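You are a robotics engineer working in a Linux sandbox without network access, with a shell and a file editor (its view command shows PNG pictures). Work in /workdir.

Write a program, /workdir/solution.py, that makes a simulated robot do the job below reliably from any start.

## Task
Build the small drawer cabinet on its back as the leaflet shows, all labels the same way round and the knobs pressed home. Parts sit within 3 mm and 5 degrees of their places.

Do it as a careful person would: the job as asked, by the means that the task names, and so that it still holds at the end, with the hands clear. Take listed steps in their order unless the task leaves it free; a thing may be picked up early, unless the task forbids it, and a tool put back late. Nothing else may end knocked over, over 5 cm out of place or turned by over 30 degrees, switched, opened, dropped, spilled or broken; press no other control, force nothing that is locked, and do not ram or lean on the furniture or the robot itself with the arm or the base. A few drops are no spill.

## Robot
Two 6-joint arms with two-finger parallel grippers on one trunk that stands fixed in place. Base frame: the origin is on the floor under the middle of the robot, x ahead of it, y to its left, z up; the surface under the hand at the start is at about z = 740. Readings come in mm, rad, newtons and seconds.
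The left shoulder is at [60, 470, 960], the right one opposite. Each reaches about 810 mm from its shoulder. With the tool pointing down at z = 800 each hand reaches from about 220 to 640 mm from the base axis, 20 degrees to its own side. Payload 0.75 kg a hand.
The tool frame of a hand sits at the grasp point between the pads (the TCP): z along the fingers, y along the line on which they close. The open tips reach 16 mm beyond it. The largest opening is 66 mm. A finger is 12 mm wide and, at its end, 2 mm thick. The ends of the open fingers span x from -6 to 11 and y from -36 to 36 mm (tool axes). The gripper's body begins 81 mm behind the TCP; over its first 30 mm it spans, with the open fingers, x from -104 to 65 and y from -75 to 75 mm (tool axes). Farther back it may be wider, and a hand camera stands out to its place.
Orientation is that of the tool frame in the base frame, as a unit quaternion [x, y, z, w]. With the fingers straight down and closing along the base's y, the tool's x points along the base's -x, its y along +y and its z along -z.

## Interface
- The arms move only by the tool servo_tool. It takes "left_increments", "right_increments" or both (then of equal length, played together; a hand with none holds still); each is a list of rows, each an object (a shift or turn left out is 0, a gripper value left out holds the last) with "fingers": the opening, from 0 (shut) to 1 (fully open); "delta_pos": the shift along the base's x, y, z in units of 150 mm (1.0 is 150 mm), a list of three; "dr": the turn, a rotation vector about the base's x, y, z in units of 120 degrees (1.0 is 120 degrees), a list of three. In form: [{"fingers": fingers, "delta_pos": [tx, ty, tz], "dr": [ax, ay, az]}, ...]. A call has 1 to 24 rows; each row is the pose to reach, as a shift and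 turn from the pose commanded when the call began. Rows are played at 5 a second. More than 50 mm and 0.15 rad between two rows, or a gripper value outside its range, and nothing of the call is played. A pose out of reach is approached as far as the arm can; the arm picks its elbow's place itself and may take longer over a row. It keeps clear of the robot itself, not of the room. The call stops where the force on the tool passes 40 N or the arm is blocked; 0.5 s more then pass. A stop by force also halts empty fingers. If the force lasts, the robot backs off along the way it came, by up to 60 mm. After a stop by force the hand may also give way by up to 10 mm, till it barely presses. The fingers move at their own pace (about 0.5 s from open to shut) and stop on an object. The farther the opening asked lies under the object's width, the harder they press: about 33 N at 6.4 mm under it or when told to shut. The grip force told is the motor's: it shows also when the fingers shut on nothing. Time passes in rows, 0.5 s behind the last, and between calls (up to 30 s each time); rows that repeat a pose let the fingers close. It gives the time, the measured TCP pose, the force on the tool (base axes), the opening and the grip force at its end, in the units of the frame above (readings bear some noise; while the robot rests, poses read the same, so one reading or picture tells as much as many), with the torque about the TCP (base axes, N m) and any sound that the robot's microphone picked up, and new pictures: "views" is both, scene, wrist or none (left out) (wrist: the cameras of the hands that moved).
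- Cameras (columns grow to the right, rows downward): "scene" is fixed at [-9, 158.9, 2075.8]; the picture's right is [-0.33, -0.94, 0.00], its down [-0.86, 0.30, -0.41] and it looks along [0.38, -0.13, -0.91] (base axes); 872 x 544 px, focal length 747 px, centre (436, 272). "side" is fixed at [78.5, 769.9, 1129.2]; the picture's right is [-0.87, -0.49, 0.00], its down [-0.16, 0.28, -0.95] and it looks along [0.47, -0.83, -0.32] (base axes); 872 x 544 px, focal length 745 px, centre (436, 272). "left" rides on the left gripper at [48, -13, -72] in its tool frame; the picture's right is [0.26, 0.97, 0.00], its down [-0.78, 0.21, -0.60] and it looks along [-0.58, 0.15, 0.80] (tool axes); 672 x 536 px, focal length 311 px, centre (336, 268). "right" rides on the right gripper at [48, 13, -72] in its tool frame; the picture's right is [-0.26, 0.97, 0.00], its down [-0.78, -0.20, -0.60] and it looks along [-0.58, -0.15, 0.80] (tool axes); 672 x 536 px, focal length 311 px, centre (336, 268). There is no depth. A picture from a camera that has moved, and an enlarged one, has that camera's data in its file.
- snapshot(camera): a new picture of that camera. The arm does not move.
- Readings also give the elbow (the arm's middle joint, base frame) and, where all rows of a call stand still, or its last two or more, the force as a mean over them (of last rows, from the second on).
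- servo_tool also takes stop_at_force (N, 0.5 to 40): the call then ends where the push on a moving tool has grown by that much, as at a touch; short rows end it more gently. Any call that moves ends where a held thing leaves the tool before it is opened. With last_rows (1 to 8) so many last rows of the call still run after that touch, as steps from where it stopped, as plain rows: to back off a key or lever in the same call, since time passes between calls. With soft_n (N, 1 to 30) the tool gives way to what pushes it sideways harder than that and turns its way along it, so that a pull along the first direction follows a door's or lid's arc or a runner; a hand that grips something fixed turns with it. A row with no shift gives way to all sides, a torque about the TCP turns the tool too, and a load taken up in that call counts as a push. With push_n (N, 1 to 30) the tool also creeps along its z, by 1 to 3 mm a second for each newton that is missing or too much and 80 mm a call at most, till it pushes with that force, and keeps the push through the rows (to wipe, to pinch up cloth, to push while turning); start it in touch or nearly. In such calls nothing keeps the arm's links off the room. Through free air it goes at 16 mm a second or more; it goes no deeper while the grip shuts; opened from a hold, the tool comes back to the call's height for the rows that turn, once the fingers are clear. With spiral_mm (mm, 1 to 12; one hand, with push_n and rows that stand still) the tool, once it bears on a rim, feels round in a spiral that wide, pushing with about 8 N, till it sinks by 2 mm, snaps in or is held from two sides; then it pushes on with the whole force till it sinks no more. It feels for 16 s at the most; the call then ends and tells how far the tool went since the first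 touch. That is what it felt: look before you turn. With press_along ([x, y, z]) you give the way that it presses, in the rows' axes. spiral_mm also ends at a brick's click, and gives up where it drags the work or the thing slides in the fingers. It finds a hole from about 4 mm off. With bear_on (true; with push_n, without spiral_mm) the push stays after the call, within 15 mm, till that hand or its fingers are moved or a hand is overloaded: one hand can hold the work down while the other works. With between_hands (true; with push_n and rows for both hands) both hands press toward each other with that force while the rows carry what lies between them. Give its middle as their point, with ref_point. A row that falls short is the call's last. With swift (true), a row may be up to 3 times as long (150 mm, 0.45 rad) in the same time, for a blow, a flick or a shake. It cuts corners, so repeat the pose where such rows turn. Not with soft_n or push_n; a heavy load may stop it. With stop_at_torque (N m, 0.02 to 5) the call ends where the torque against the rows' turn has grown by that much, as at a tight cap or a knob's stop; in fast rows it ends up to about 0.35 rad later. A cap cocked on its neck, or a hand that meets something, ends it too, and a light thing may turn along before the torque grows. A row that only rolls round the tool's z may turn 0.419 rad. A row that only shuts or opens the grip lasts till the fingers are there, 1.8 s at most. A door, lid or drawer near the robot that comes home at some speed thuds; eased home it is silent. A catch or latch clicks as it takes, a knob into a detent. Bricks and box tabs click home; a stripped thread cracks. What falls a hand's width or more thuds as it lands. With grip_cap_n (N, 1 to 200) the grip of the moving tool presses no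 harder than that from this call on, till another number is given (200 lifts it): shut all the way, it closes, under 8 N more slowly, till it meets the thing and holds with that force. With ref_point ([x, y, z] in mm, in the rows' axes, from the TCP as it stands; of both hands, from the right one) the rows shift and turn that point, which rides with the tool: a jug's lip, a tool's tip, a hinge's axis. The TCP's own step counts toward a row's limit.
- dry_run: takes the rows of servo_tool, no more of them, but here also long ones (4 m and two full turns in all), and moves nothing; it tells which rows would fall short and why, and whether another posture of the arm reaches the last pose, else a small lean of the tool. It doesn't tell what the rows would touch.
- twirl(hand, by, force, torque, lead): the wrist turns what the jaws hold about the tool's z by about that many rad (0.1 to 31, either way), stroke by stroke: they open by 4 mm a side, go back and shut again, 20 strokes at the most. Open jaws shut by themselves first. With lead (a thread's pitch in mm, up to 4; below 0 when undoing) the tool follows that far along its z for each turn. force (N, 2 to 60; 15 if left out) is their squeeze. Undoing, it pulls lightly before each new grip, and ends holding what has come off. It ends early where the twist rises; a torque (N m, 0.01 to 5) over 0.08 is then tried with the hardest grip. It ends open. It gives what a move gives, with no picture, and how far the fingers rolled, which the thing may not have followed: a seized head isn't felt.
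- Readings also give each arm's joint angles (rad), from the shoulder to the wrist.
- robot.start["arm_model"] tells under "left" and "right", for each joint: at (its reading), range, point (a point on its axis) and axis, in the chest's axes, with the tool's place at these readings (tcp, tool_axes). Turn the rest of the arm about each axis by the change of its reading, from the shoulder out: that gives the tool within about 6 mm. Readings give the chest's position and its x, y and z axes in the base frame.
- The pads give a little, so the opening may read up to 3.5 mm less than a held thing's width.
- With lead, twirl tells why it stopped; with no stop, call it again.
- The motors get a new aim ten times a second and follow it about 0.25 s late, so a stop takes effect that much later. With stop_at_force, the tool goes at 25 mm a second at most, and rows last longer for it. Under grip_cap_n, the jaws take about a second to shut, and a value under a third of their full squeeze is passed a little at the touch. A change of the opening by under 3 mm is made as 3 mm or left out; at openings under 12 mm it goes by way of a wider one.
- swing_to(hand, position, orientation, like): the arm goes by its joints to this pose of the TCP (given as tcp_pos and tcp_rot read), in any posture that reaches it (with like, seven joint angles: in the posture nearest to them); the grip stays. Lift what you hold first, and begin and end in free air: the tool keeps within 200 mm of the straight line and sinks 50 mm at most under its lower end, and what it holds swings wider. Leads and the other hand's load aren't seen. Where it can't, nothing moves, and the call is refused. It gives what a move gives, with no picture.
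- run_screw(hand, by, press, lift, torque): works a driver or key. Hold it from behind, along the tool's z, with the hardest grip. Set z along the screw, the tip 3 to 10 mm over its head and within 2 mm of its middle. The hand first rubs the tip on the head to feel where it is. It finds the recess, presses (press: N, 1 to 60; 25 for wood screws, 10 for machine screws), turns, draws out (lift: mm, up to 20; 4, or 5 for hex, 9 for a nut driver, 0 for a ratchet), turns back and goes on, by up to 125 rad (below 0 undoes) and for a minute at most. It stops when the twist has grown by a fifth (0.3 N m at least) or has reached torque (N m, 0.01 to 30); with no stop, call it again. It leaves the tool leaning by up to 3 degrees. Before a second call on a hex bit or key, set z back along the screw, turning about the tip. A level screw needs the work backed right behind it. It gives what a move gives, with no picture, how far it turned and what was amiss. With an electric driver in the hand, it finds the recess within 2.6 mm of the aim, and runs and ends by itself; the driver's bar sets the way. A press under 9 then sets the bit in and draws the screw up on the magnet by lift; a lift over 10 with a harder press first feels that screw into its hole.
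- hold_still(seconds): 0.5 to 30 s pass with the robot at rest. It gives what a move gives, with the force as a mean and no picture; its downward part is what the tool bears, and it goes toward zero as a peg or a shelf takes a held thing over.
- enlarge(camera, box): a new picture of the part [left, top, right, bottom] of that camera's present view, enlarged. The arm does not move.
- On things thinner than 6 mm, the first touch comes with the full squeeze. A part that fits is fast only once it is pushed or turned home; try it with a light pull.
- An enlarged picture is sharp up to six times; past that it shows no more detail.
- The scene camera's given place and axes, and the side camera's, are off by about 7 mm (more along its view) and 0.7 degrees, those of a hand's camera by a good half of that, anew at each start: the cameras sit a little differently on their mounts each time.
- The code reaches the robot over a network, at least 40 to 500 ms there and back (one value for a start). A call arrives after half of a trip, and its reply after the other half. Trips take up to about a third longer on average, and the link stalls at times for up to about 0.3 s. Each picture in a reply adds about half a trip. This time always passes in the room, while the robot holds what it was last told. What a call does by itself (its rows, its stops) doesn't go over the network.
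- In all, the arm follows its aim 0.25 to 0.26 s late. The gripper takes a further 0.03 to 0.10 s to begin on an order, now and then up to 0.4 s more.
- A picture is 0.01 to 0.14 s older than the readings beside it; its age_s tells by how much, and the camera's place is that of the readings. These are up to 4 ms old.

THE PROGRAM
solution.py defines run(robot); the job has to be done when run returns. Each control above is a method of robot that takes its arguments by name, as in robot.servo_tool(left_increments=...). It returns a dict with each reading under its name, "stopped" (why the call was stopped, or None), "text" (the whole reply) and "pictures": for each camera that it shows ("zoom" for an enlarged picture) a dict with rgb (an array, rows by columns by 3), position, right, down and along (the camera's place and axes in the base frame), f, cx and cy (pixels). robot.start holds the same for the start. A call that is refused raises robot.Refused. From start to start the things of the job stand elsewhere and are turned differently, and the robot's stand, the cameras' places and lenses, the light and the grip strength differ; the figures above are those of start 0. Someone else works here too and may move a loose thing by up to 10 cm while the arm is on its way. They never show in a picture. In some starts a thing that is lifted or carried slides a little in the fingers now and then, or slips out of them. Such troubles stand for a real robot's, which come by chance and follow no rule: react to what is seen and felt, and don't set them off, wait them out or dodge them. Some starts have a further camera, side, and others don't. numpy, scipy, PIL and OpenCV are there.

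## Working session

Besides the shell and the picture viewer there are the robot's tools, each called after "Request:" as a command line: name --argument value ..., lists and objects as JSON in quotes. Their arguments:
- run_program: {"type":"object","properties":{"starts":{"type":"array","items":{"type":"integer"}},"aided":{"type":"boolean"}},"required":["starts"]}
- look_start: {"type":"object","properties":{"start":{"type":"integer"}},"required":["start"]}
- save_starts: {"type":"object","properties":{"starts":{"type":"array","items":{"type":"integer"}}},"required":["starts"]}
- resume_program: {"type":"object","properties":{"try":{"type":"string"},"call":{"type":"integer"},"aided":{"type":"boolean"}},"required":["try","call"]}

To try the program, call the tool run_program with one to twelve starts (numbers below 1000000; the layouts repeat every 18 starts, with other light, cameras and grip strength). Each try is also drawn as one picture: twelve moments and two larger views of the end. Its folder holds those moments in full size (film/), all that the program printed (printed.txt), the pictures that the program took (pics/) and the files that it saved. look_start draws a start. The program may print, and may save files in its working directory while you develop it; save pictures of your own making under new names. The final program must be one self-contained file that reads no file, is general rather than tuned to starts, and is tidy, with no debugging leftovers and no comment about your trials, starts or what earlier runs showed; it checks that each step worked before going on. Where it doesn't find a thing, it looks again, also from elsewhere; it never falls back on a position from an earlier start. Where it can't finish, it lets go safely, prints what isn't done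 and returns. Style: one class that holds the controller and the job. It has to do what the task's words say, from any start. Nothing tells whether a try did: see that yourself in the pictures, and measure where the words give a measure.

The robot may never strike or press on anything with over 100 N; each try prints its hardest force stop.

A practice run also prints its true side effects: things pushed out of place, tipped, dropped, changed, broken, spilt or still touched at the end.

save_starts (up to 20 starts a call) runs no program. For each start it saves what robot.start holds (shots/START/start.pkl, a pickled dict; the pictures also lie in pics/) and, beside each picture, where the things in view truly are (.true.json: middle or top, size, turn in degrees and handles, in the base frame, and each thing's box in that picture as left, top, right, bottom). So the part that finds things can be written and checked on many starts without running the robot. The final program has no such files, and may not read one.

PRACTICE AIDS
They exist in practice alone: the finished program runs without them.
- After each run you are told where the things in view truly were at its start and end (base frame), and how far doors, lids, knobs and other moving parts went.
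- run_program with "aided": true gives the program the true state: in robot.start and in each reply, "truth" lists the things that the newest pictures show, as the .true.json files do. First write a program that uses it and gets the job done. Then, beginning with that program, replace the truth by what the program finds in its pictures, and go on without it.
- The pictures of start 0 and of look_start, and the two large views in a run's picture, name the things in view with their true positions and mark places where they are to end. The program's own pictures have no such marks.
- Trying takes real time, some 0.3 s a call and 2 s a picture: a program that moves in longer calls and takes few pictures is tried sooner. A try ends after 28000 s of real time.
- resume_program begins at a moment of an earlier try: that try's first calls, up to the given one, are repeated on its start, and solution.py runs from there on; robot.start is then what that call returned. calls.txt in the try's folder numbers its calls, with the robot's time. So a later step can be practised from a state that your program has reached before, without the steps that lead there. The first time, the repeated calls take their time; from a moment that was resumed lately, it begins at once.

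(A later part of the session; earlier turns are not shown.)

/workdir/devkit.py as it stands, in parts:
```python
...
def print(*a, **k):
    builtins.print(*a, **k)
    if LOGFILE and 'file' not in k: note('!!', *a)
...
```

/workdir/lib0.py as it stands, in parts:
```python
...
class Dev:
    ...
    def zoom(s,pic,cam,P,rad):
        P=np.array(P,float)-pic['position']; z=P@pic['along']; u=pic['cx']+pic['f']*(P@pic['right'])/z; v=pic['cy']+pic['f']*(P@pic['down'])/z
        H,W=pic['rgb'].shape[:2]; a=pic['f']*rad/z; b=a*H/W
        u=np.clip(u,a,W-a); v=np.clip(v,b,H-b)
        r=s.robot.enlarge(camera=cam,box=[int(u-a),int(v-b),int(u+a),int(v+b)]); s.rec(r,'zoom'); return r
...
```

View /tmp/ends.png

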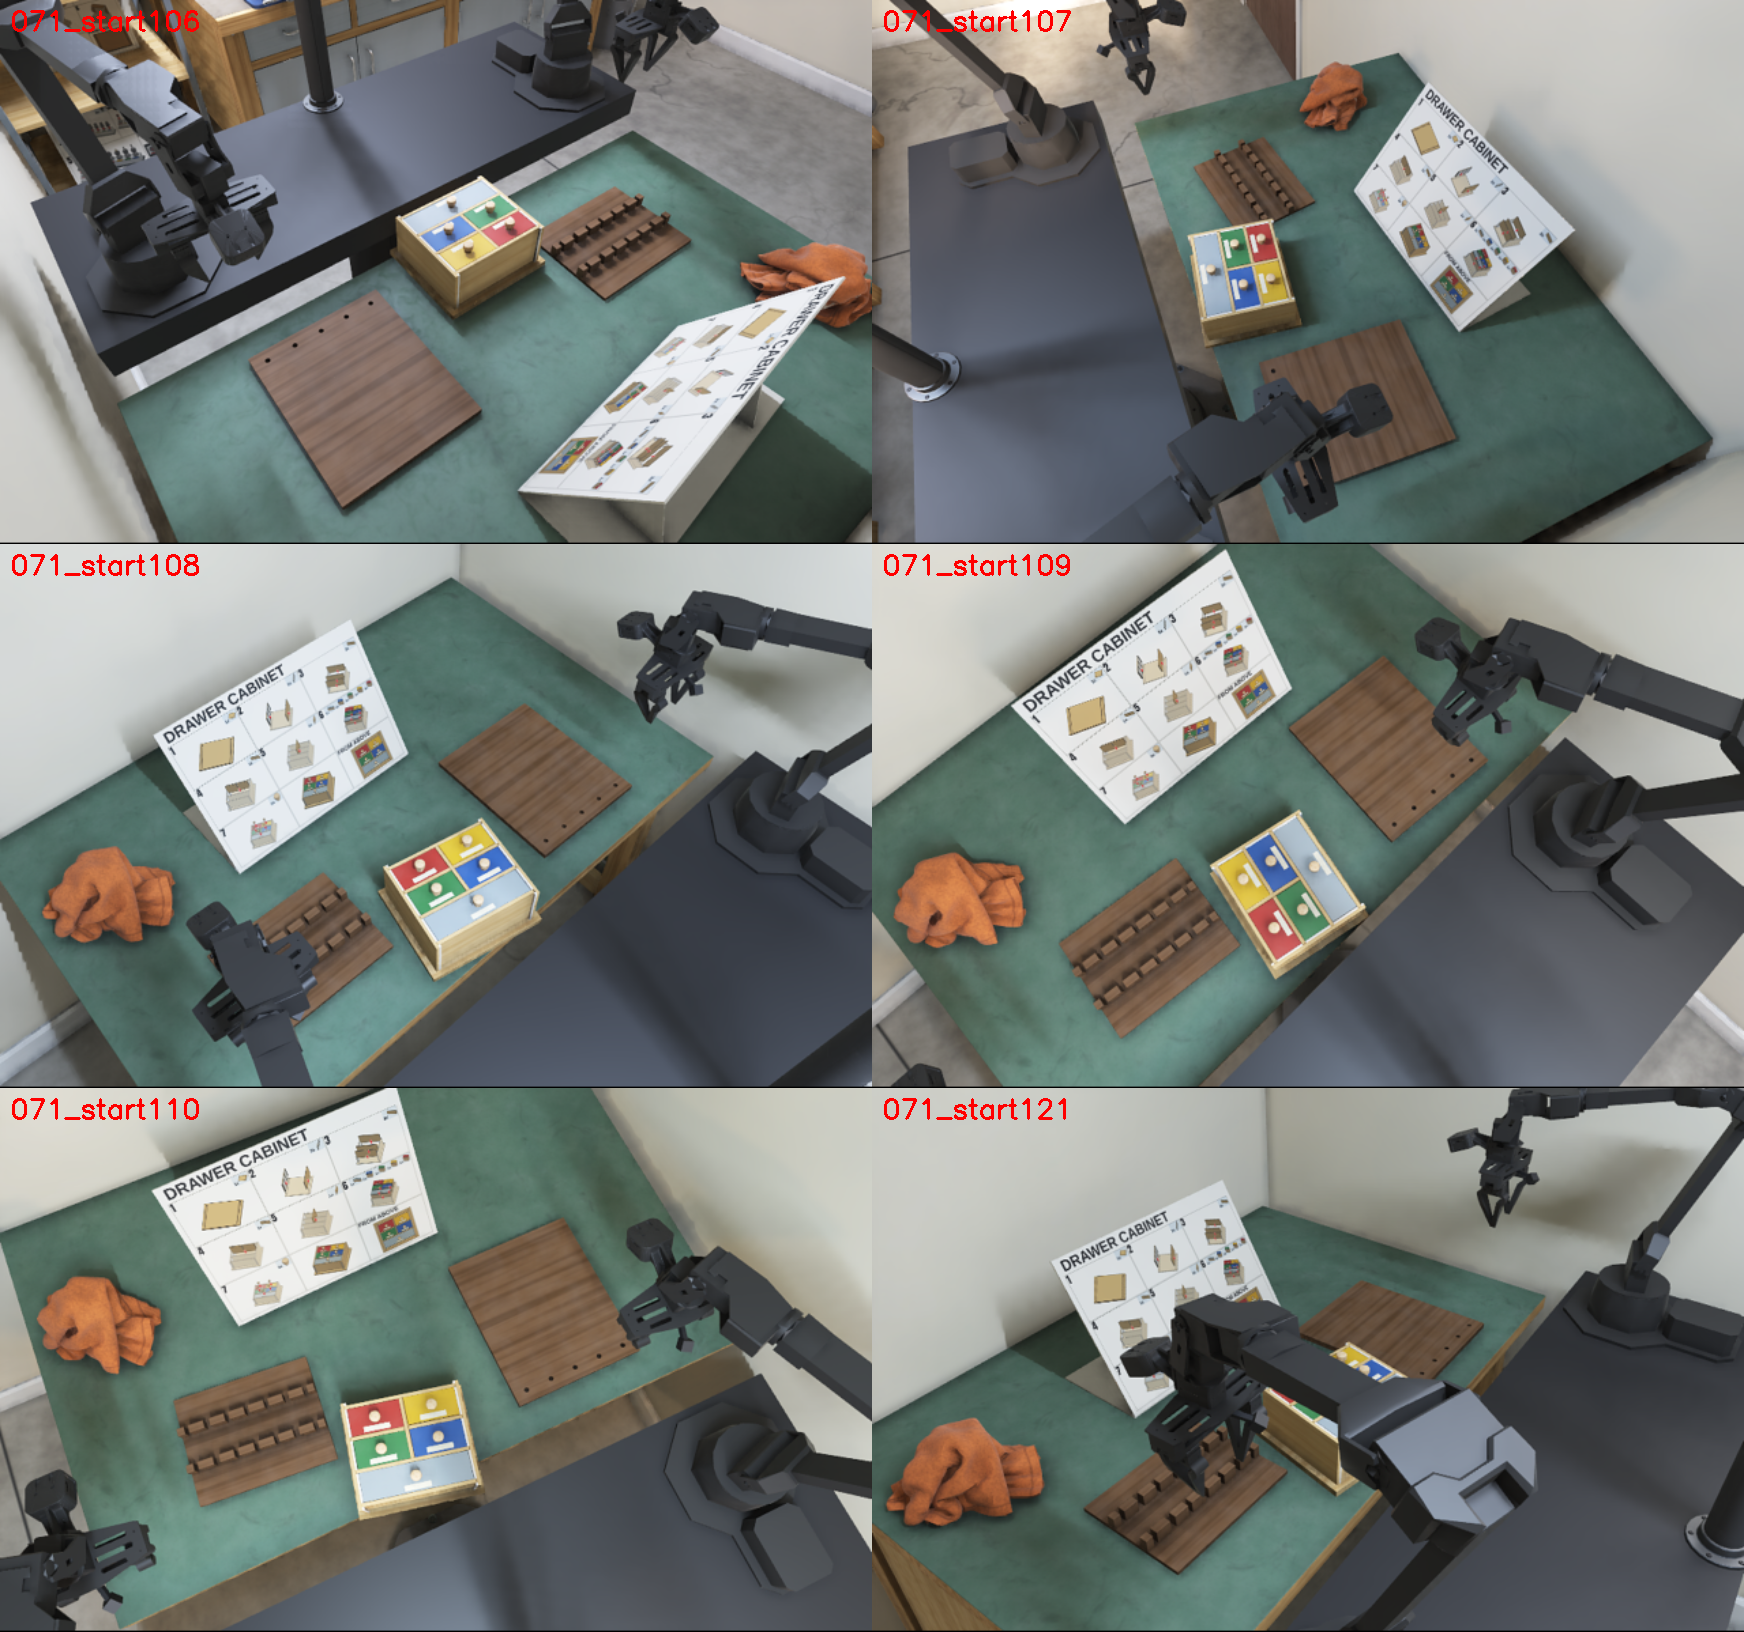

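```bash
cd /workdir && python - <<'EOF'
import glob, cv2, numpy as np, os
fs=sorted(glob.glob('runs/071_start121/pics/*.png'), key=lambda f:int(os.path.basename(f).split('_')[0]))[-4:]
print(fs)
ims=[cv2.resize(cv2.imread(f),(672,536)) for f in fs]
cv2.imwrite('/tmp/a.png',np.vstack([np.hstack(ims[:2]),np.hstack(ims[2:])]))
EOF
ls runs/071_start106/film; sed -n 85,190p runs/071_start106/calls.txt | awk '{printf "%s:%s:%s ", $1,$2,substr($4,1,3)}'; ls runs/071_start106/pics | grep png | sort -n | sed -n 30,80p | tr '\n' ' '
```

```text
['runs/071_start121/pics/914_right.png', 'runs/071_start121/pics/915_zoom.png', 'runs/071_start121/pics/917_right.png', 'runs/071_start121/pics/918_zoom.png']
00_0s.png
01_46s.png
02_107s.png
03_179s.png
04_324s.png
05_508s.png
06_785s.png
07_972s.png
08_1201s.png
09_1483s.png
10_1824s.png
11_2135s.png
85:274.5:ser 86:277.0:ser 87:279.2:ser 88:282.5:ser 89:282.8:sna 90:288.3:ser 91:288.6:sna 92:290.2:ser 93:291.4:ser 94:294.6:ser 95:296.2:ser 96:299.0:ser 97:301.9:ser 98:307.6:ser 99:309.9:ser 100:310.2:sna 101:313.8:ser 102:314.1:sna 103:314.6:enl 104:320.2:ser 105:320.5:sna 106:320.9:enl 107:323.9:ser 108:326.7:ser 109:327.9:ser 110:330.6:ser 111:334.0:ser 112:339.0:ser 113:341.2:ser 114:345.4:ser 115:348.9:ser 116:351.1:ser 117:354.1:ser 118:354.4:sna 119:358.0:ser 120:358.3:sna 121:358.8:enl 122:364.3:ser 123:364.6:sna 124:365.1:enl 125:368.1:ser 126:371.4:ser 127:373.4:ser 128:376.8:ser 129:381.0:ser 130:385.9:ser 131:388.1:ser 132:391.5:ser 133:393.7:ser 134:397.0:ser 135:397.3:sna 136:400.8:ser 137:404.2:ser 138:404.5:sna 139:406.3:ser 140:408.3:ser 141:408.6:sna 142:412.3:ser 143:412.8:sna 144:413.3:enl 145:417.0:ser 146:420.5:ser 147:420.8:sna 148:421.3:enl 149:424.4:ser 150:426.6:ser 151:427.8:ser 152:429.2:ser 153:430.9:ser 154:432.4:ser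 155:434.9:ser 156:438.4:ser 157:443.3:ser 158:445.5:ser 159:447.4:ser 160:449.1:ser 161:451.7:ser 162:454.1:ser 163:456.1:ser 164:456.5:sna 165:459.2:ser 166:459.5:sna 167:460.0:enl 168:465.8:ser 169:466.1:sna 170:466.6:enl 171:470.3:ser 172:470.6:sna 173:472.4:ser 174:472.7:sna 175:473.2:enl 176:478.0:ser 177:478.3:sna 178:478.7:enl 179:480.9:ser 180:481.2:sna 181:481.8:enl 182:487.7:ser 183:492.0:ser 184:492.3:sna 185:493.8:ser 186:495.0:ser 187:498.2:ser 188:499.9:ser 189:503.0:ser 190:507.9:ser 103_left.png 118_right.png 121_left.png 131_left.png 133_right.png 134_zoom.png 136_right.png 137_zoom.png 151_left.png 153_right.png 154_zoom.png 157_right.png 158_zoom.png 170_left.png 173_right.png 177_left.png 179_right.png 180_zoom.png 183_right.png 184_zoom.png 202_left.png 204_left.png 205_zoom.png 207_left.png 208_zoom.png 210_right.png 212_left.png 213_zoom.png 216_left.png 217_zoom.png 219_left.png 220_zoom.png 223_left.png 233_left.png 235_right.png 236_zoom.png 238_right.png 239_zoom.png 252_left.png 254_left.png 255_zoom.png 257_left.png 258_zoom.png 260_left.png 272_left.png 274_left.png 275_zoom.png 277_left.png 278_zoom.png 281_left.png 282_zoom.png 
```

View /tmp/a.png

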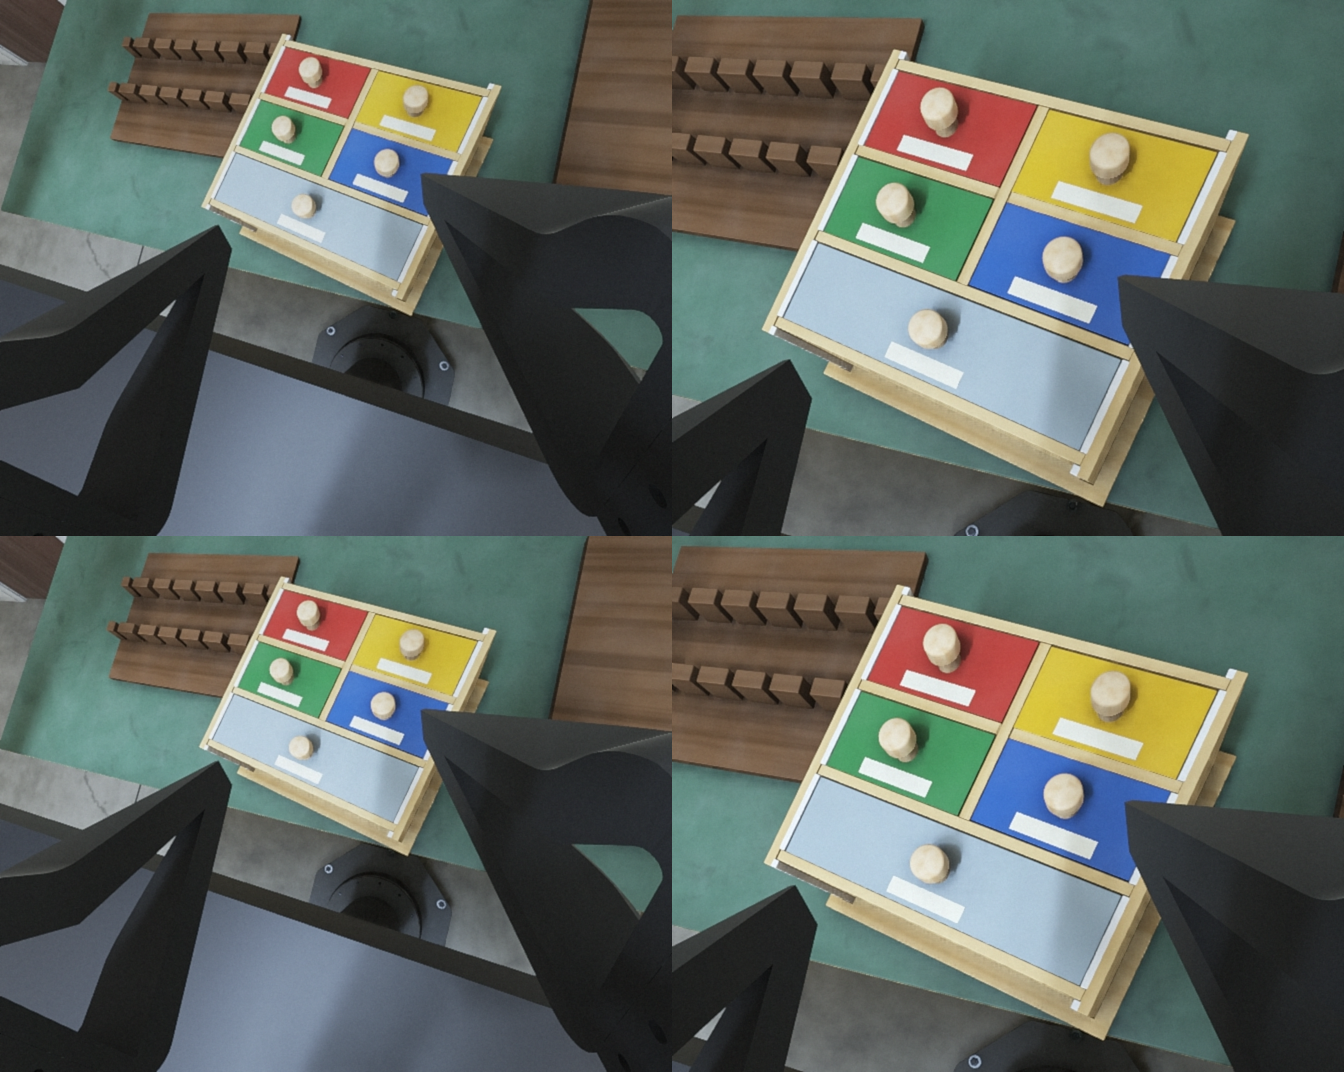

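```bash
cd /workdir && cat > t/pics.py <<'EOF'
import sys, glob, cv2, numpy as np, os
run, a, b = sys.argv[1], int(sys.argv[2]), int(sys.argv[3]); sc = float(sys.argv[4]) if len(sys.argv) > 4 else 0.6; nc = int(2.45 / sc)
only = sys.argv[5] if len(sys.argv) > 5 else ''
num=lambda f:int(os.path.basename(f).split('_')[0])
fs=[f for f in sorted(glob.glob(f'runs/{run}/pics/*.png'), key=num) if a<=num(f)<=b and only in os.path.basename(f)]
ims=[]
for f in fs:
    im=cv2.resize(cv2.imread(f),(int(672*sc),int(536*sc)),interpolation=cv2.INTER_AREA); cv2.putText(im,os.path.basename(f)[:-4],(5,20),0,0.7,(0,0,255),2); ims.append(im)
while len(ims)%nc: ims.append(0*ims[0])
cv2.imwrite('/tmp/a.png',np.vstack([np.hstack(ims[k:k+nc]) for k in range(0,len(ims),nc)]))
EOF
python t/pics.py 071_start106 151 258 0.48
```

```text
(no output)
```

View /tmp/a.png

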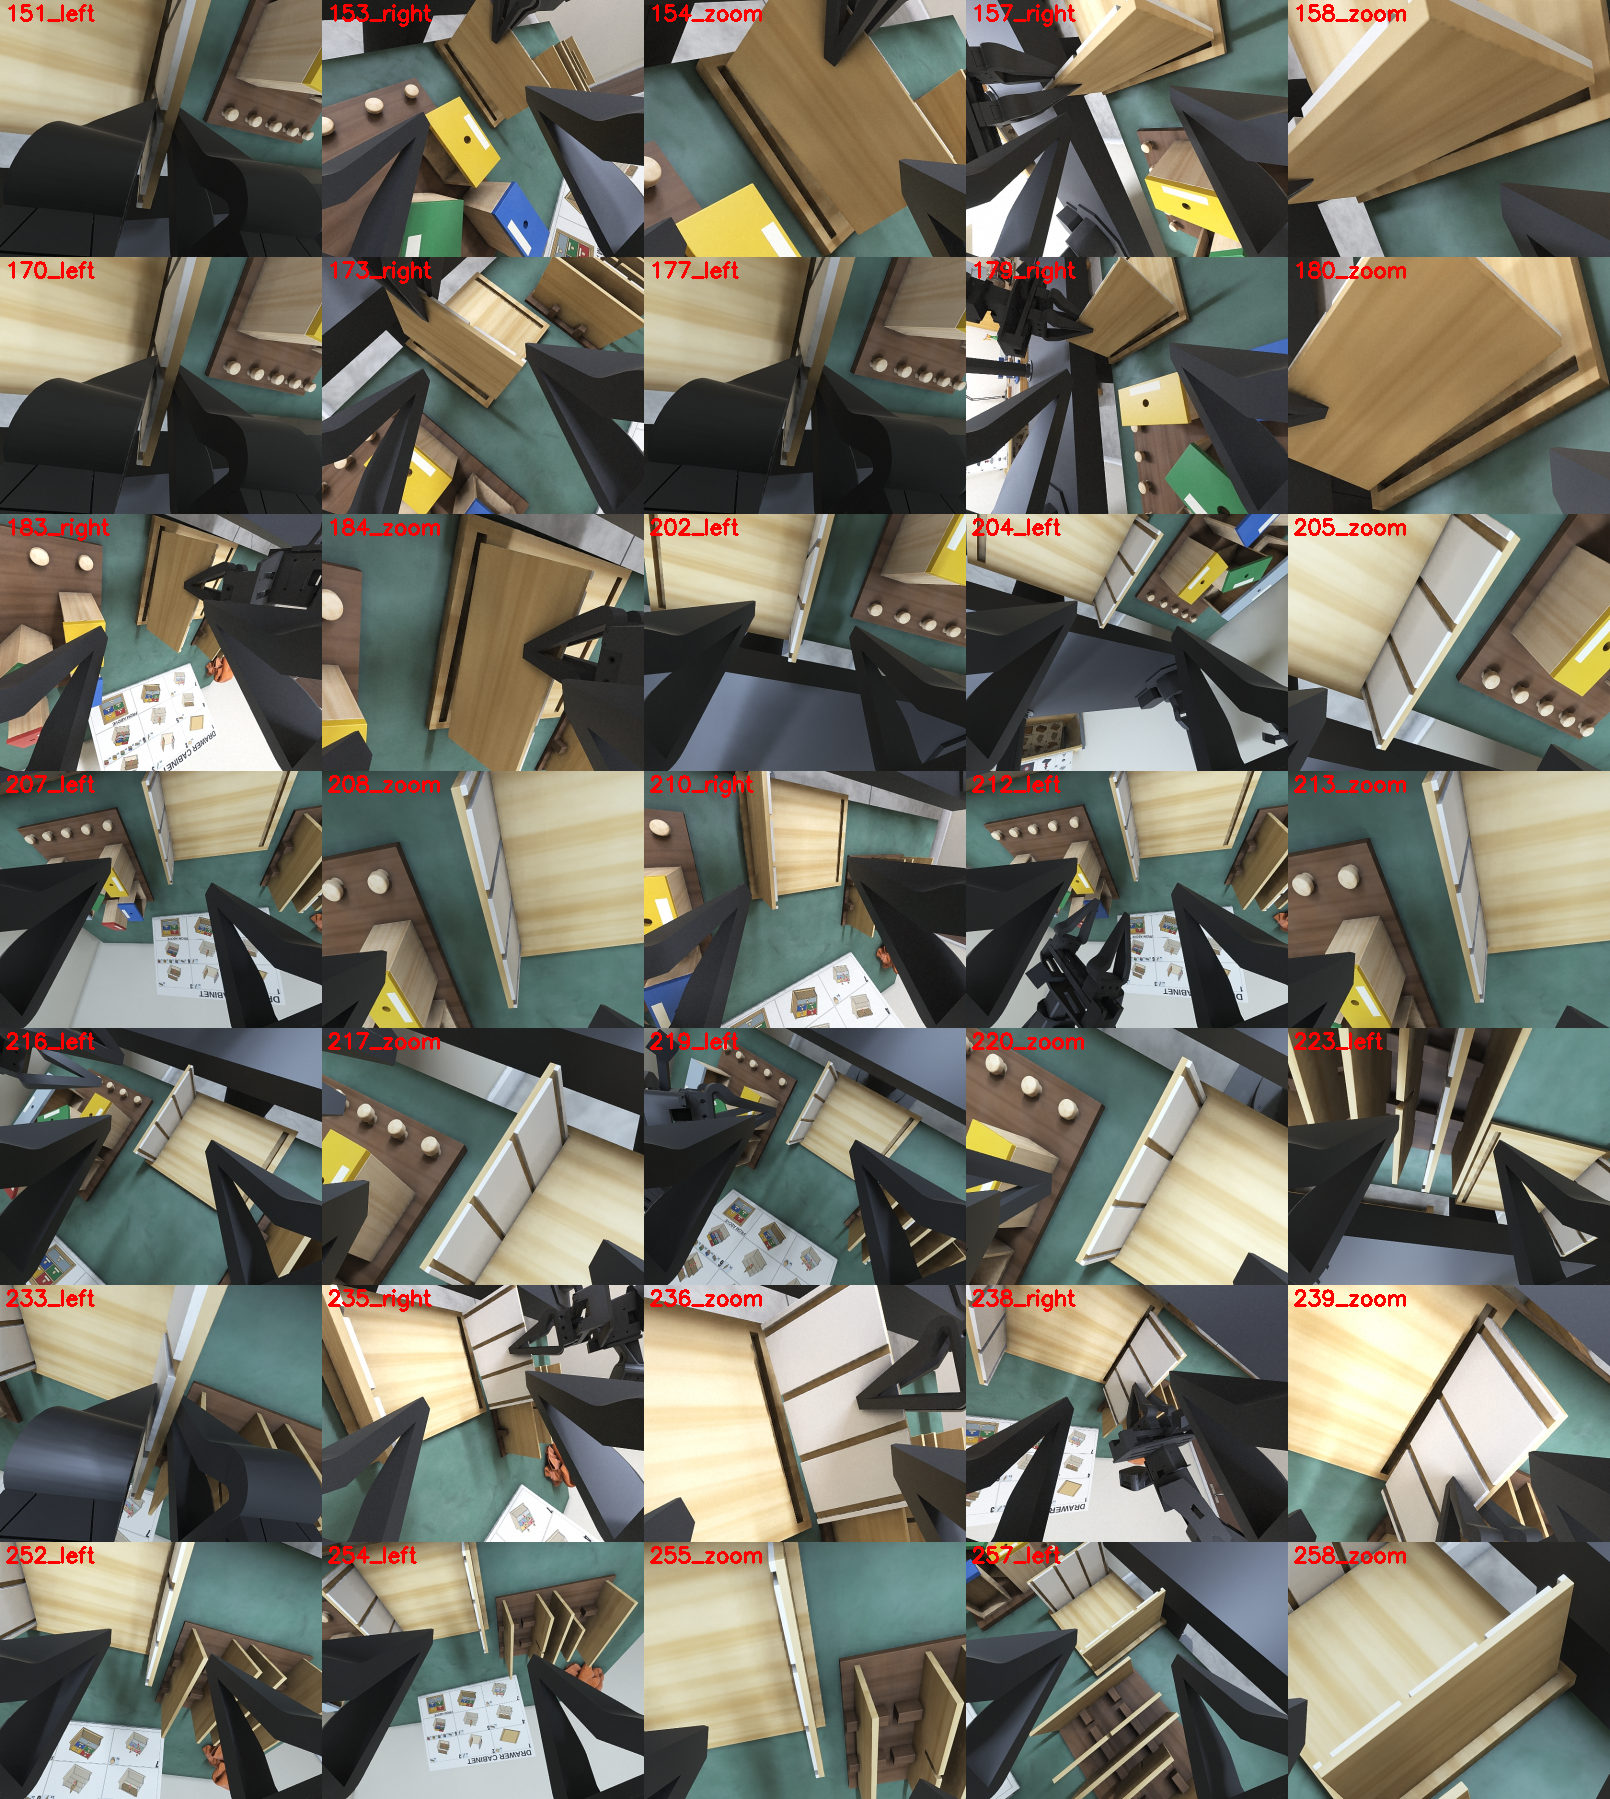

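Request:
run_program --starts '[111,112,113,114,115,116]' --aided false

```text
start 111: the program ran to its end; ended at 1851 s after 729 calls; force stops 0; side effects: none; picture: runs/072_start111/film.png
truly, at the start (base frame, mm): grooved back board middle [396.0, 12.0, 746.0], turned -86.0 degrees; housed side panel middle [429.0, 348.0, 796.0], turned 3.0 degrees; housed side panel middle [437.0, 205.0, 796.0], turned 3.0 degrees; slotted panel middle [435.0, 241.0, 792.0], turned 3.0 degrees; short upright middle [431.0, 312.0, 792.0], turned 3.0 degrees; plain panel middle [427.0, 384.0, 792.0], turned 3.0 degrees; plain panel middle [433.0, 276.0, 792.0], turned 3.0 degrees; plain panel middle [439.0, 169.0, 792.0], turned 3.0 degrees; red drawer box middle [496.0, -295.0, 796.0], turned 0.0 degrees; yellow drawer box middle [356.0, -193.0, 796.0], turned -100.0 degrees; green drawer box middle [374.0, -295.0, 796.0], turned 0.0 degrees; blue drawer box middle [513.0, -227.0, 796.0], turned 179.0 degrees; wide drawer box middle [439.0, -411.0, 796.0], turned 137.0 degrees; wooden knob middle [282.0, -195.0, 758.0], turned 90.0 degrees; wooden knob middle [282.0, -245.0, 758.0], turned 90.0 degrees; wooden knob middle [282.0, -295.0, 758.0], turned 90.0 degrees
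truly, at the end (base frame, mm): grooved back board middle [313.0, 15.0, 746.0], turned -98.0 degrees; housed side panel middle [326.0, 109.0, 792.0], turned 172.0 degrees; housed side panel middle [299.0, -80.0, 792.0], turned -8.0 degrees; slotted panel middle [339.0, 11.0, 796.0], turned 82.0 degrees; short upright middle [339.0, 11.0, 796.0], turned 172.0 degrees; plain panel middle [233.0, 27.0, 796.0], turned -98.0 degrees; plain panel middle [286.0, 18.0, 796.0], turned -98.0 degrees; plain panel middle [393.0, 3.0, 796.0], turned -98.0 degrees; red drawer box middle [373.0, 54.0, 796.0], turned -98.0 degrees; yellow drawer box middle [359.0, -40.0, 796.0], turned -98.0 degrees; green drawer box middle [319.0, 61.0, 796.0], turned -98.0 degrees; blue drawer box middle [306.0, -32.0, 796.0], turned -98.0 degrees; wide drawer box middle [259.0, 22.0, 796.0], turned -98.0 degrees; wooden knob middle [259.0, 22.0, 846.0], turned 123.0 degrees; wooden knob middle [319.0, 61.0, 846.0], turned -40.0 degrees; wooden knob middle [306.0, -32.0, 846.0], turned -129.0 degrees
Setback: the fingers missed the green drawer.

start 112: the program ran to its end; ended at 1899 s after 774 calls; force stops 0; side effects: none; picture: runs/072_start112/film.png
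truly, at the start (base frame, mm): grooved back board middle [458.0, -2.0, 746.0], turned -80.0 degrees; housed side panel middle [470.0, 347.0, 796.0], turned 0.0 degrees; housed side panel middle [470.0, 203.0, 796.0], turned 0.0 degrees; slotted panel middle [470.0, 239.0, 792.0], turned 0.0 degrees; short upright middle [470.0, 311.0, 792.0], turned 0.0 degrees; plain panel middle [470.0, 383.0, 792.0], turned 0.0 degrees; plain panel middle [470.0, 275.0, 792.0], turned 0.0 degrees; plain panel middle [470.0, 167.0, 792.0], turned 0.0 degrees; red drawer box middle [649.0, -315.0, 791.0], turned 23.0 degrees; yellow drawer box middle [377.0, -175.0, 796.0], turned -5.0 degrees; green drawer box middle [409.0, -270.0, 796.0], turned -103.0 degrees; blue drawer box middle [550.0, -213.0, 796.0], turned -2.0 degrees; wide drawer box middle [528.0, -402.0, 796.0], turned -103.0 degrees; wooden knob middle [301.0, -187.0, 748.0], turned -171.0 degrees; wooden knob middle [335.0, -240.0, 758.0], turned 88.0 degrees; wooden knob middle [333.0, -290.0, 758.0], turned 88.0 degrees
truly, at the end (base frame, mm): grooved back board middle [364.0, 16.0, 746.0], turned -99.0 degrees; housed side panel middle [380.0, 110.0, 792.0], turned 171.0 degrees; housed side panel middle [349.0, -79.0, 792.0], turned -9.0 degrees; slotted panel middle [391.0, 11.0, 796.0], turned -99.0 degrees; short upright middle [391.0, 11.0, 796.0], turned 170.0 degrees; plain panel middle [284.0, 28.0, 796.0], turned 81.0 degrees; plain panel middle [338.0, 20.0, 796.0], turned 81.0 degrees; plain panel middle [444.0, 3.0, 796.0], turned -99.0 degrees; red drawer box middle [425.0, 54.0, 796.0], turned -99.0 degrees; yellow drawer box middle [410.0, -40.0, 796.0], turned -99.0 degrees; green drawer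 box middle [372.0, 63.0, 796.0], turned -99.0 degrees; blue drawer box middle [357.0, -31.0, 796.0], turned -100.0 degrees; wide drawer box middle [312.0, 24.0, 796.0], turned -99.0 degrees; wooden knob middle [410.0, -40.0, 846.0], turned -88.0 degrees; wooden knob middle [372.0, 63.0, 846.0], turned 153.0 degrees; wooden knob middle [312.0, 24.0, 846.0], turned -166.0 degrees
Setback: the fingers missed the blue drawer.

start 113: the program ran to its end; ended at 2216 s after 874 calls; force stops 0; side effects: none; picture: runs/072_start113/film.png
truly, at the start (base frame, mm): grooved back board middle [421.0, -13.0, 746.0], turned -90.0 degrees; housed side panel middle [443.0, 342.0, 796.0], turned -5.0 degrees; housed side panel middle [431.0, 199.0, 796.0], turned -5.0 degrees; slotted panel middle [434.0, 235.0, 792.0], turned -5.0 degrees; short upright middle [440.0, 306.0, 792.0], turned -5.0 degrees; plain panel middle [446.0, 378.0, 792.0], turned -5.0 degrees; plain panel middle [437.0, 271.0, 792.0], turned -5.0 degrees; plain panel middle [428.0, 163.0, 792.0], turned -5.0 degrees; red drawer box middle [496.0, -295.0, 796.0], turned 0.0 degrees; yellow drawer box middle [374.0, -210.0, 796.0], turned 180.0 degrees; green drawer box middle [340.0, -293.0, 796.0], turned -82.0 degrees; blue drawer box middle [496.0, -210.0, 796.0], turned 0.0 degrees; wide drawer box middle [435.0, -380.0, 796.0], turned 0.0 degrees; wooden knob middle [370.0, -161.0, 753.0], turned 76.0 degrees; wooden knob middle [291.0, -123.0, 748.0], turned 65.0 degrees; wooden knob middle [282.0, -295.0, 758.0], turned 90.0 degrees
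truly, at the end (base frame, mm): grooved back board middle [302.0, 20.0, 746.0], turned -90.0 degrees; housed side panel middle [301.0, -76.0, 792.0], turned 0.0 degrees; housed side panel middle [302.0, 115.0, 792.0], turned 180.0 degrees; slotted panel middle [329.0, 19.0, 796.0], turned -90.0 degrees; short upright middle [328.0, 20.0, 796.0], turned 180.0 degrees; plain panel middle [221.0, 20.0, 796.0], turned -90.0 degrees; plain panel middle [275.0, 19.0, 796.0], turned -90.0 degrees; plain panel middle [383.0, 19.0, 796.0], turned -90.0 degrees; red drawer box middle [357.0, 66.0, 796.0], turned -90.0 degrees; yellow drawer box middle [355.0, -28.0, 796.0], turned -90.0 degrees; green drawer box middle [302.0, 66.0, 796.0], turned -90.0 degrees; blue drawer box middle [302.0, -28.0, 796.0], turned -90.0 degrees; wide drawer box middle [247.0, 20.0, 796.0], turned -90.0 degrees; wooden knob middle [355.0, -28.0, 846.0], turned 134.0 degrees; wooden knob middle [356.0, 66.0, 846.0], turned -45.0 degrees; wooden knob middle [247.0, 20.0, 846.0], turned -25.0 degrees
Setback: the left arm was stopped: stopped in row 10 (left hand): the held thing left the tool; the commanded pose is now the measured one.

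start 114: the program ran to its end; ended at 1832 s after 746 calls; force stops 0; side effects: none; picture: runs/072_start114/film.png
truly, at the start (base frame, mm): grooved back board middle [456.0, 1.0, 746.0], turned -3.0 degrees; housed side panel middle [488.0, 346.0, 796.0], turned 2.0 degrees; housed side panel middle [494.0, 202.0, 796.0], turned 2.0 degrees; slotted panel middle [492.0, 238.0, 792.0], turned 2.0 degrees; short upright middle [489.0, 310.0, 792.0], turned 2.0 degrees; plain panel middle [487.0, 382.0, 792.0], turned 2.0 degrees; plain panel middle [491.0, 274.0, 792.0], turned 2.0 degrees; plain panel middle [495.0, 166.0, 792.0], turned 2.0 degrees; red drawer box middle [636.0, -191.0, 784.0], turned -91.0 degrees; yellow drawer box middle [426.0, -181.0, 796.0], turned 34.0 degrees; green drawer box middle [443.0, -310.0, 796.0], turned -166.0 degrees; blue drawer box middle [546.0, -210.0, 796.0], turned 0.0 degrees; wide drawer box middle [579.0, -396.0, 796.0], turned -176.0 degrees; wooden knob middle [332.0, -195.0, 758.0], turned 90.0 degrees; wooden knob middle [332.0, -245.0, 758.0], turned 90.0 degrees; wooden knob middle [332.0, -295.0, 758.0], turned 90.0 degrees
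truly, at the end (base frame, mm): grooved back board middle [365.0, 20.0, 746.0], turned 77.0 degrees; housed side panel middle [386.0, 114.0, 792.0], turned 167.0 degrees; housed side panel middle [344.0, -73.0, 792.0], turned -13.0 degrees; slotted panel middle [391.0, 14.0, 796.0], turned -103.0 degrees; short upright middle [391.0, 14.0, 796.0], turned -12.0 degrees; plain panel middle [286.0, 38.0, 796.0], turned -102.0 degrees; plain panel middle [338.0, 26.0, 796.0], turned 78.0 degrees; plain panel middle [444.0, 2.0, 796.0], turned -103.0 degrees; red drawer box middle [428.0, 54.0, 796.0], turned -103.0 degrees; yellow drawer box middle [407.0, -37.0, 796.0], turned -103.0 degrees; green drawer box middle [375.0, 67.0, 796.0], turned -102.0 degrees; blue drawer box middle [355.0, -26.0, 796.0], turned -103.0 degrees; wide drawer box middle [312.0, 32.0, 796.0], turned -102.0 degrees; wooden knob middle [312.0, 32.0, 846.0], turned -59.0 degrees; wooden knob middle [375.0, 67.0, 846.0], turned -40.0 degrees; wooden knob middle [355.0, -26.0, 846.0], turned -149.0 degrees
Setback: the yellow drawer is not where it was.

start 115: the program ran to its end; ended at 1814 s after 778 calls; force stops 0; side effects: none; picture: runs/072_start115/film.png
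truly, at the start (base frame, mm): grooved back board middle [472.0, 8.0, 746.0], turned -91.0 degrees; housed side panel middle [502.0, 344.0, 796.0], turned -6.0 degrees; housed side panel middle [486.0, 201.0, 796.0], turned -6.0 degrees; slotted panel middle [490.0, 237.0, 792.0], turned -6.0 degrees; short upright middle [498.0, 309.0, 792.0], turned -6.0 degrees; plain panel middle [506.0, 380.0, 792.0], turned -6.0 degrees; plain panel middle [494.0, 273.0, 792.0], turned -6.0 degrees; plain panel middle [482.0, 165.0, 792.0], turned -6.0 degrees; red drawer box middle [578.0, -304.0, 796.0], turned 16.0 degrees; yellow drawer box middle [405.0, -208.0, 796.0], turned -104.0 degrees; green drawer box middle [395.0, -354.0, 796.0], turned -80.0 degrees; blue drawer box middle [546.0, -210.0, 796.0], turned 0.0 degrees; wide drawer box middle [540.0, -399.0, 796.0], turned -16.0 degrees; wooden knob middle [332.0, -195.0, 758.0], turned 90.0 degrees; wooden knob middle [326.0, -72.0, 748.0], turned -141.0 degrees; wooden knob middle [332.0, -295.0, 758.0], turned 90.0 degrees
truly, at the end (base frame, mm): grooved back board middle [359.0, 32.0, 746.0], turned -101.0 degrees; housed side panel middle [378.0, 126.0, 792.0], turned 169.0 degrees; housed side panel middle [341.0, -63.0, 792.0], turned -11.0 degrees; slotted panel middle [386.0, 26.0, 796.0], turned 79.0 degrees; short upright middle [386.0, 26.0, 796.0], turned 168.0 degrees; plain panel middle [280.0, 48.0, 796.0], turned 79.0 degrees; plain panel middle [333.0, 37.0, 796.0], turned 79.0 degrees; plain panel middle [439.0, 16.0, 796.0], turned -101.0 degrees; red drawer box middle [421.0, 66.0, 796.0], turned -101.0 degrees; yellow drawer box middle [404.0, -26.0, 796.0], turned -101.0 degrees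; green drawer box middle [369.0, 78.0, 796.0], turned -101.0 degrees; blue drawer box middle [350.0, -15.0, 796.0], turned -101.0 degrees; wide drawer box middle [306.0, 42.0, 796.0], turned -101.0 degrees; wooden knob middle [369.0, 78.0, 846.0], turned 32.0 degrees; wooden knob middle [404.0, -26.0, 846.0], turned -65.0 degrees; wooden knob middle [306.0, 42.0, 846.0], turned -116.0 degrees
Setback: the right arm was stopped: stopped in row 11 (right hand): the held thing left the tool; the commanded pose is now the measured one.

start 116: the program ran to its end; ended at 2032 s after 860 calls; force stops 0; side effects: none; picture: runs/072_start116/film.png
truly, at the start (base frame, mm): grooved back board middle [453.0, 4.0, 746.0], turned -94.0 degrees; housed side panel middle [470.0, 347.0, 796.0], turned 0.0 degrees; housed side panel middle [470.0, 203.0, 796.0], turned 0.0 degrees; slotted panel middle [470.0, 239.0, 792.0], turned 0.0 degrees; short upright middle [470.0, 311.0, 792.0], turned 0.0 degrees; plain panel middle [470.0, 383.0, 792.0], turned 0.0 degrees; plain panel middle [470.0, 275.0, 792.0], turned 0.0 degrees; plain panel middle [470.0, 167.0, 792.0], turned 0.0 degrees; red drawer box middle [546.0, -295.0, 796.0], turned 0.0 degrees; yellow drawer box middle [384.0, -122.0, 775.0], turned -140.0 degrees; green drawer box middle [424.0, -295.0, 796.0], turned 0.0 degrees; blue drawer box middle [546.0, -210.0, 796.0], turned 0.0 degrees; wide drawer box middle [466.0, -408.0, 796.0], turned -144.0 degrees; wooden knob middle [611.0, -135.0, 748.0], turned 9.0 degrees; wooden knob middle [295.0, -173.0, 749.0], turned 167.0 degrees; wooden knob middle [332.0, -295.0, 758.0], turned 90.0 degrees
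truly, at the end (base frame, mm): grooved back board middle [359.0, 16.0, 746.0], turned -101.0 degrees; housed side panel middle [379.0, 110.0, 792.0], turned 169.0 degrees; housed side panel middle [341.0, -78.0, 792.0], turned -11.0 degrees; slotted panel middle [386.0, 11.0, 796.0], turned -101.0 degrees; short upright middle [386.0, 11.0, 796.0], turned 169.0 degrees; plain panel middle [280.0, 32.0, 796.0], turned -101.0 degrees; plain panel middle [333.0, 21.0, 796.0], turned 79.0 degrees; plain panel middle [439.0, 0.0, 796.0], turned -101.0 degrees; red drawer box middle [423.0, 51.0, 796.0], turned -101.0 degrees; yellow drawer box middle [404.0, -41.0, 796.0], turned -101.0 degrees; green drawer box middle [369.0, 62.0, 796.0], turned -101.0 degrees; blue drawer box middle [350.0, -31.0, 796.0], turned -101.0 degrees; wide drawer box middle [307.0, 26.0, 796.0], turned -101.0 degrees; wooden knob middle [423.0, 51.0, 846.0], turned -86.0 degrees; wooden knob middle [404.0, -41.0, 846.0], turned -112.0 degrees; wooden knob middle [307.0, 26.0, 846.0], turned 113.0 degrees
Setback: the right arm was stopped: stopped in row 9 (right hand): the held thing left the tool; the commanded pose is now the measured one.
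```

```bash
cd /workdir && python t/check.py <<'EOF'
111: 313 15 746 -98; 326 109 792 172; 299 -80 792 -8; 339 11 796 82; 339 11 796 172; 233 27 796 -98; 286 18 796 -98; 393 3 796 -98; 373 54 796 -98; 359 -40 796 -98; 319 61 796 -98; 306 -32 796 -98; 259 22 796 -98; 259 22 846 0; 319 61 846 0; 306 -32 846 0
112: 364 16 746 -99; 380 110 792 171; 349 -79 792 -9; 391 11 796 -99; 391 11 796 170; 284 28 796 81; 338 20 796 81; 444 3 796 -99; 425 54 796 -99; 410 -40 796 -99; 372 63 796 -99; 357 -31 796 -100; 312 24 796 -99; 410 -40 846 0; 372 63 846 0; 312 24 846 0
113: 302 20 746 -90; 301 -76 792 0; 302 115 792 180; 329 19 796 -90; 328 20 796 180; 221 20 796 -90; 275 19 796 -90; 383 19 796 -90; 357 66 796 -90; 355 -28 796 -90; 302 66 796 -90; 302 -28 796 -90; 247 20 796 -90; 355 -28 846 0; 356 66 846 0; 247 20 846 0
114: 365 20 746 77; 386 114 792 167; 344 -73 792 -13; 391 14 796 -103; 391 14 796 -12; 286 38 796 -102; 338 26 796 78; 444 2 796 -103; 428 54 796 -103; 407 -37 796 -103; 375 67 796 -102; 355 -26 796 -103; 312 32 796 -102; 312 32 846 0; 375 67 846 0; 355 -26 846 0
115: 359 32 746 -101; 378 126 792 169; 341 -63 792 -11; 386 26 796 79; 386 26 796 168; 280 48 796 79; 333 37 796 79; 439 16 796 -101; 421 66 796 -101; 404 -26 796 -101; 369 78 796 -101; 350 -15 796 -101; 306 42 796 -101; 369 78 846 0; 404 -26 846 0; 306 42 846 0
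116: 359 16 746 -101; 379 110 792 169; 341 -78 792 -11; 386 11 796 -101; 386 11 796 169; 280 32 796 -101; 333 21 796 79; 439 0 796 -101; 423 51 796 -101; 404 -41 796 -101; 369 62 796 -101; 350 -31 796 -101; 307 26 796 -101; 423 51 846 0; 404 -41 846 0; 307 26 846 0
EOF
cat > t/lasts.py <<'EOF'
import sys, glob, cv2, numpy as np, os
ims=[]
for r in sorted(sum((glob.glob('runs/'+a) for a in sys.argv[1:]), [])):
    f=sorted(glob.glob(r+'/pics/*zoom.png'), key=lambda f:int(os.path.basename(f).split('_')[0]))[-2]
    im=cv2.resize(cv2.imread(f),(672,536)); cv2.putText(im,r[5:],(10,30),0,0.9,(0,0,255),2); ims.append(im)
while len(ims)%3: ims.append(0*ims[0])
cv2.imwrite('/tmp/ends.png',np.vstack([np.hstack(ims[k:k+3]) for k in range(0,len(ims),3)]))
EOF
python t/lasts.py '072*'
```

```text
111 max 1.3 mm (yellow), dz 0, 0 deg
112 max 1.4 mm (wide), dz 0, 1 deg
113 max 1.4 mm (red), dz 0, 0 deg
114 max 1.3 mm (green), dz 0, 1 deg
115 max 1.8 mm (red), dz 0, 1 deg
116 max 2.2 mm (red), dz 0, 0 deg
```

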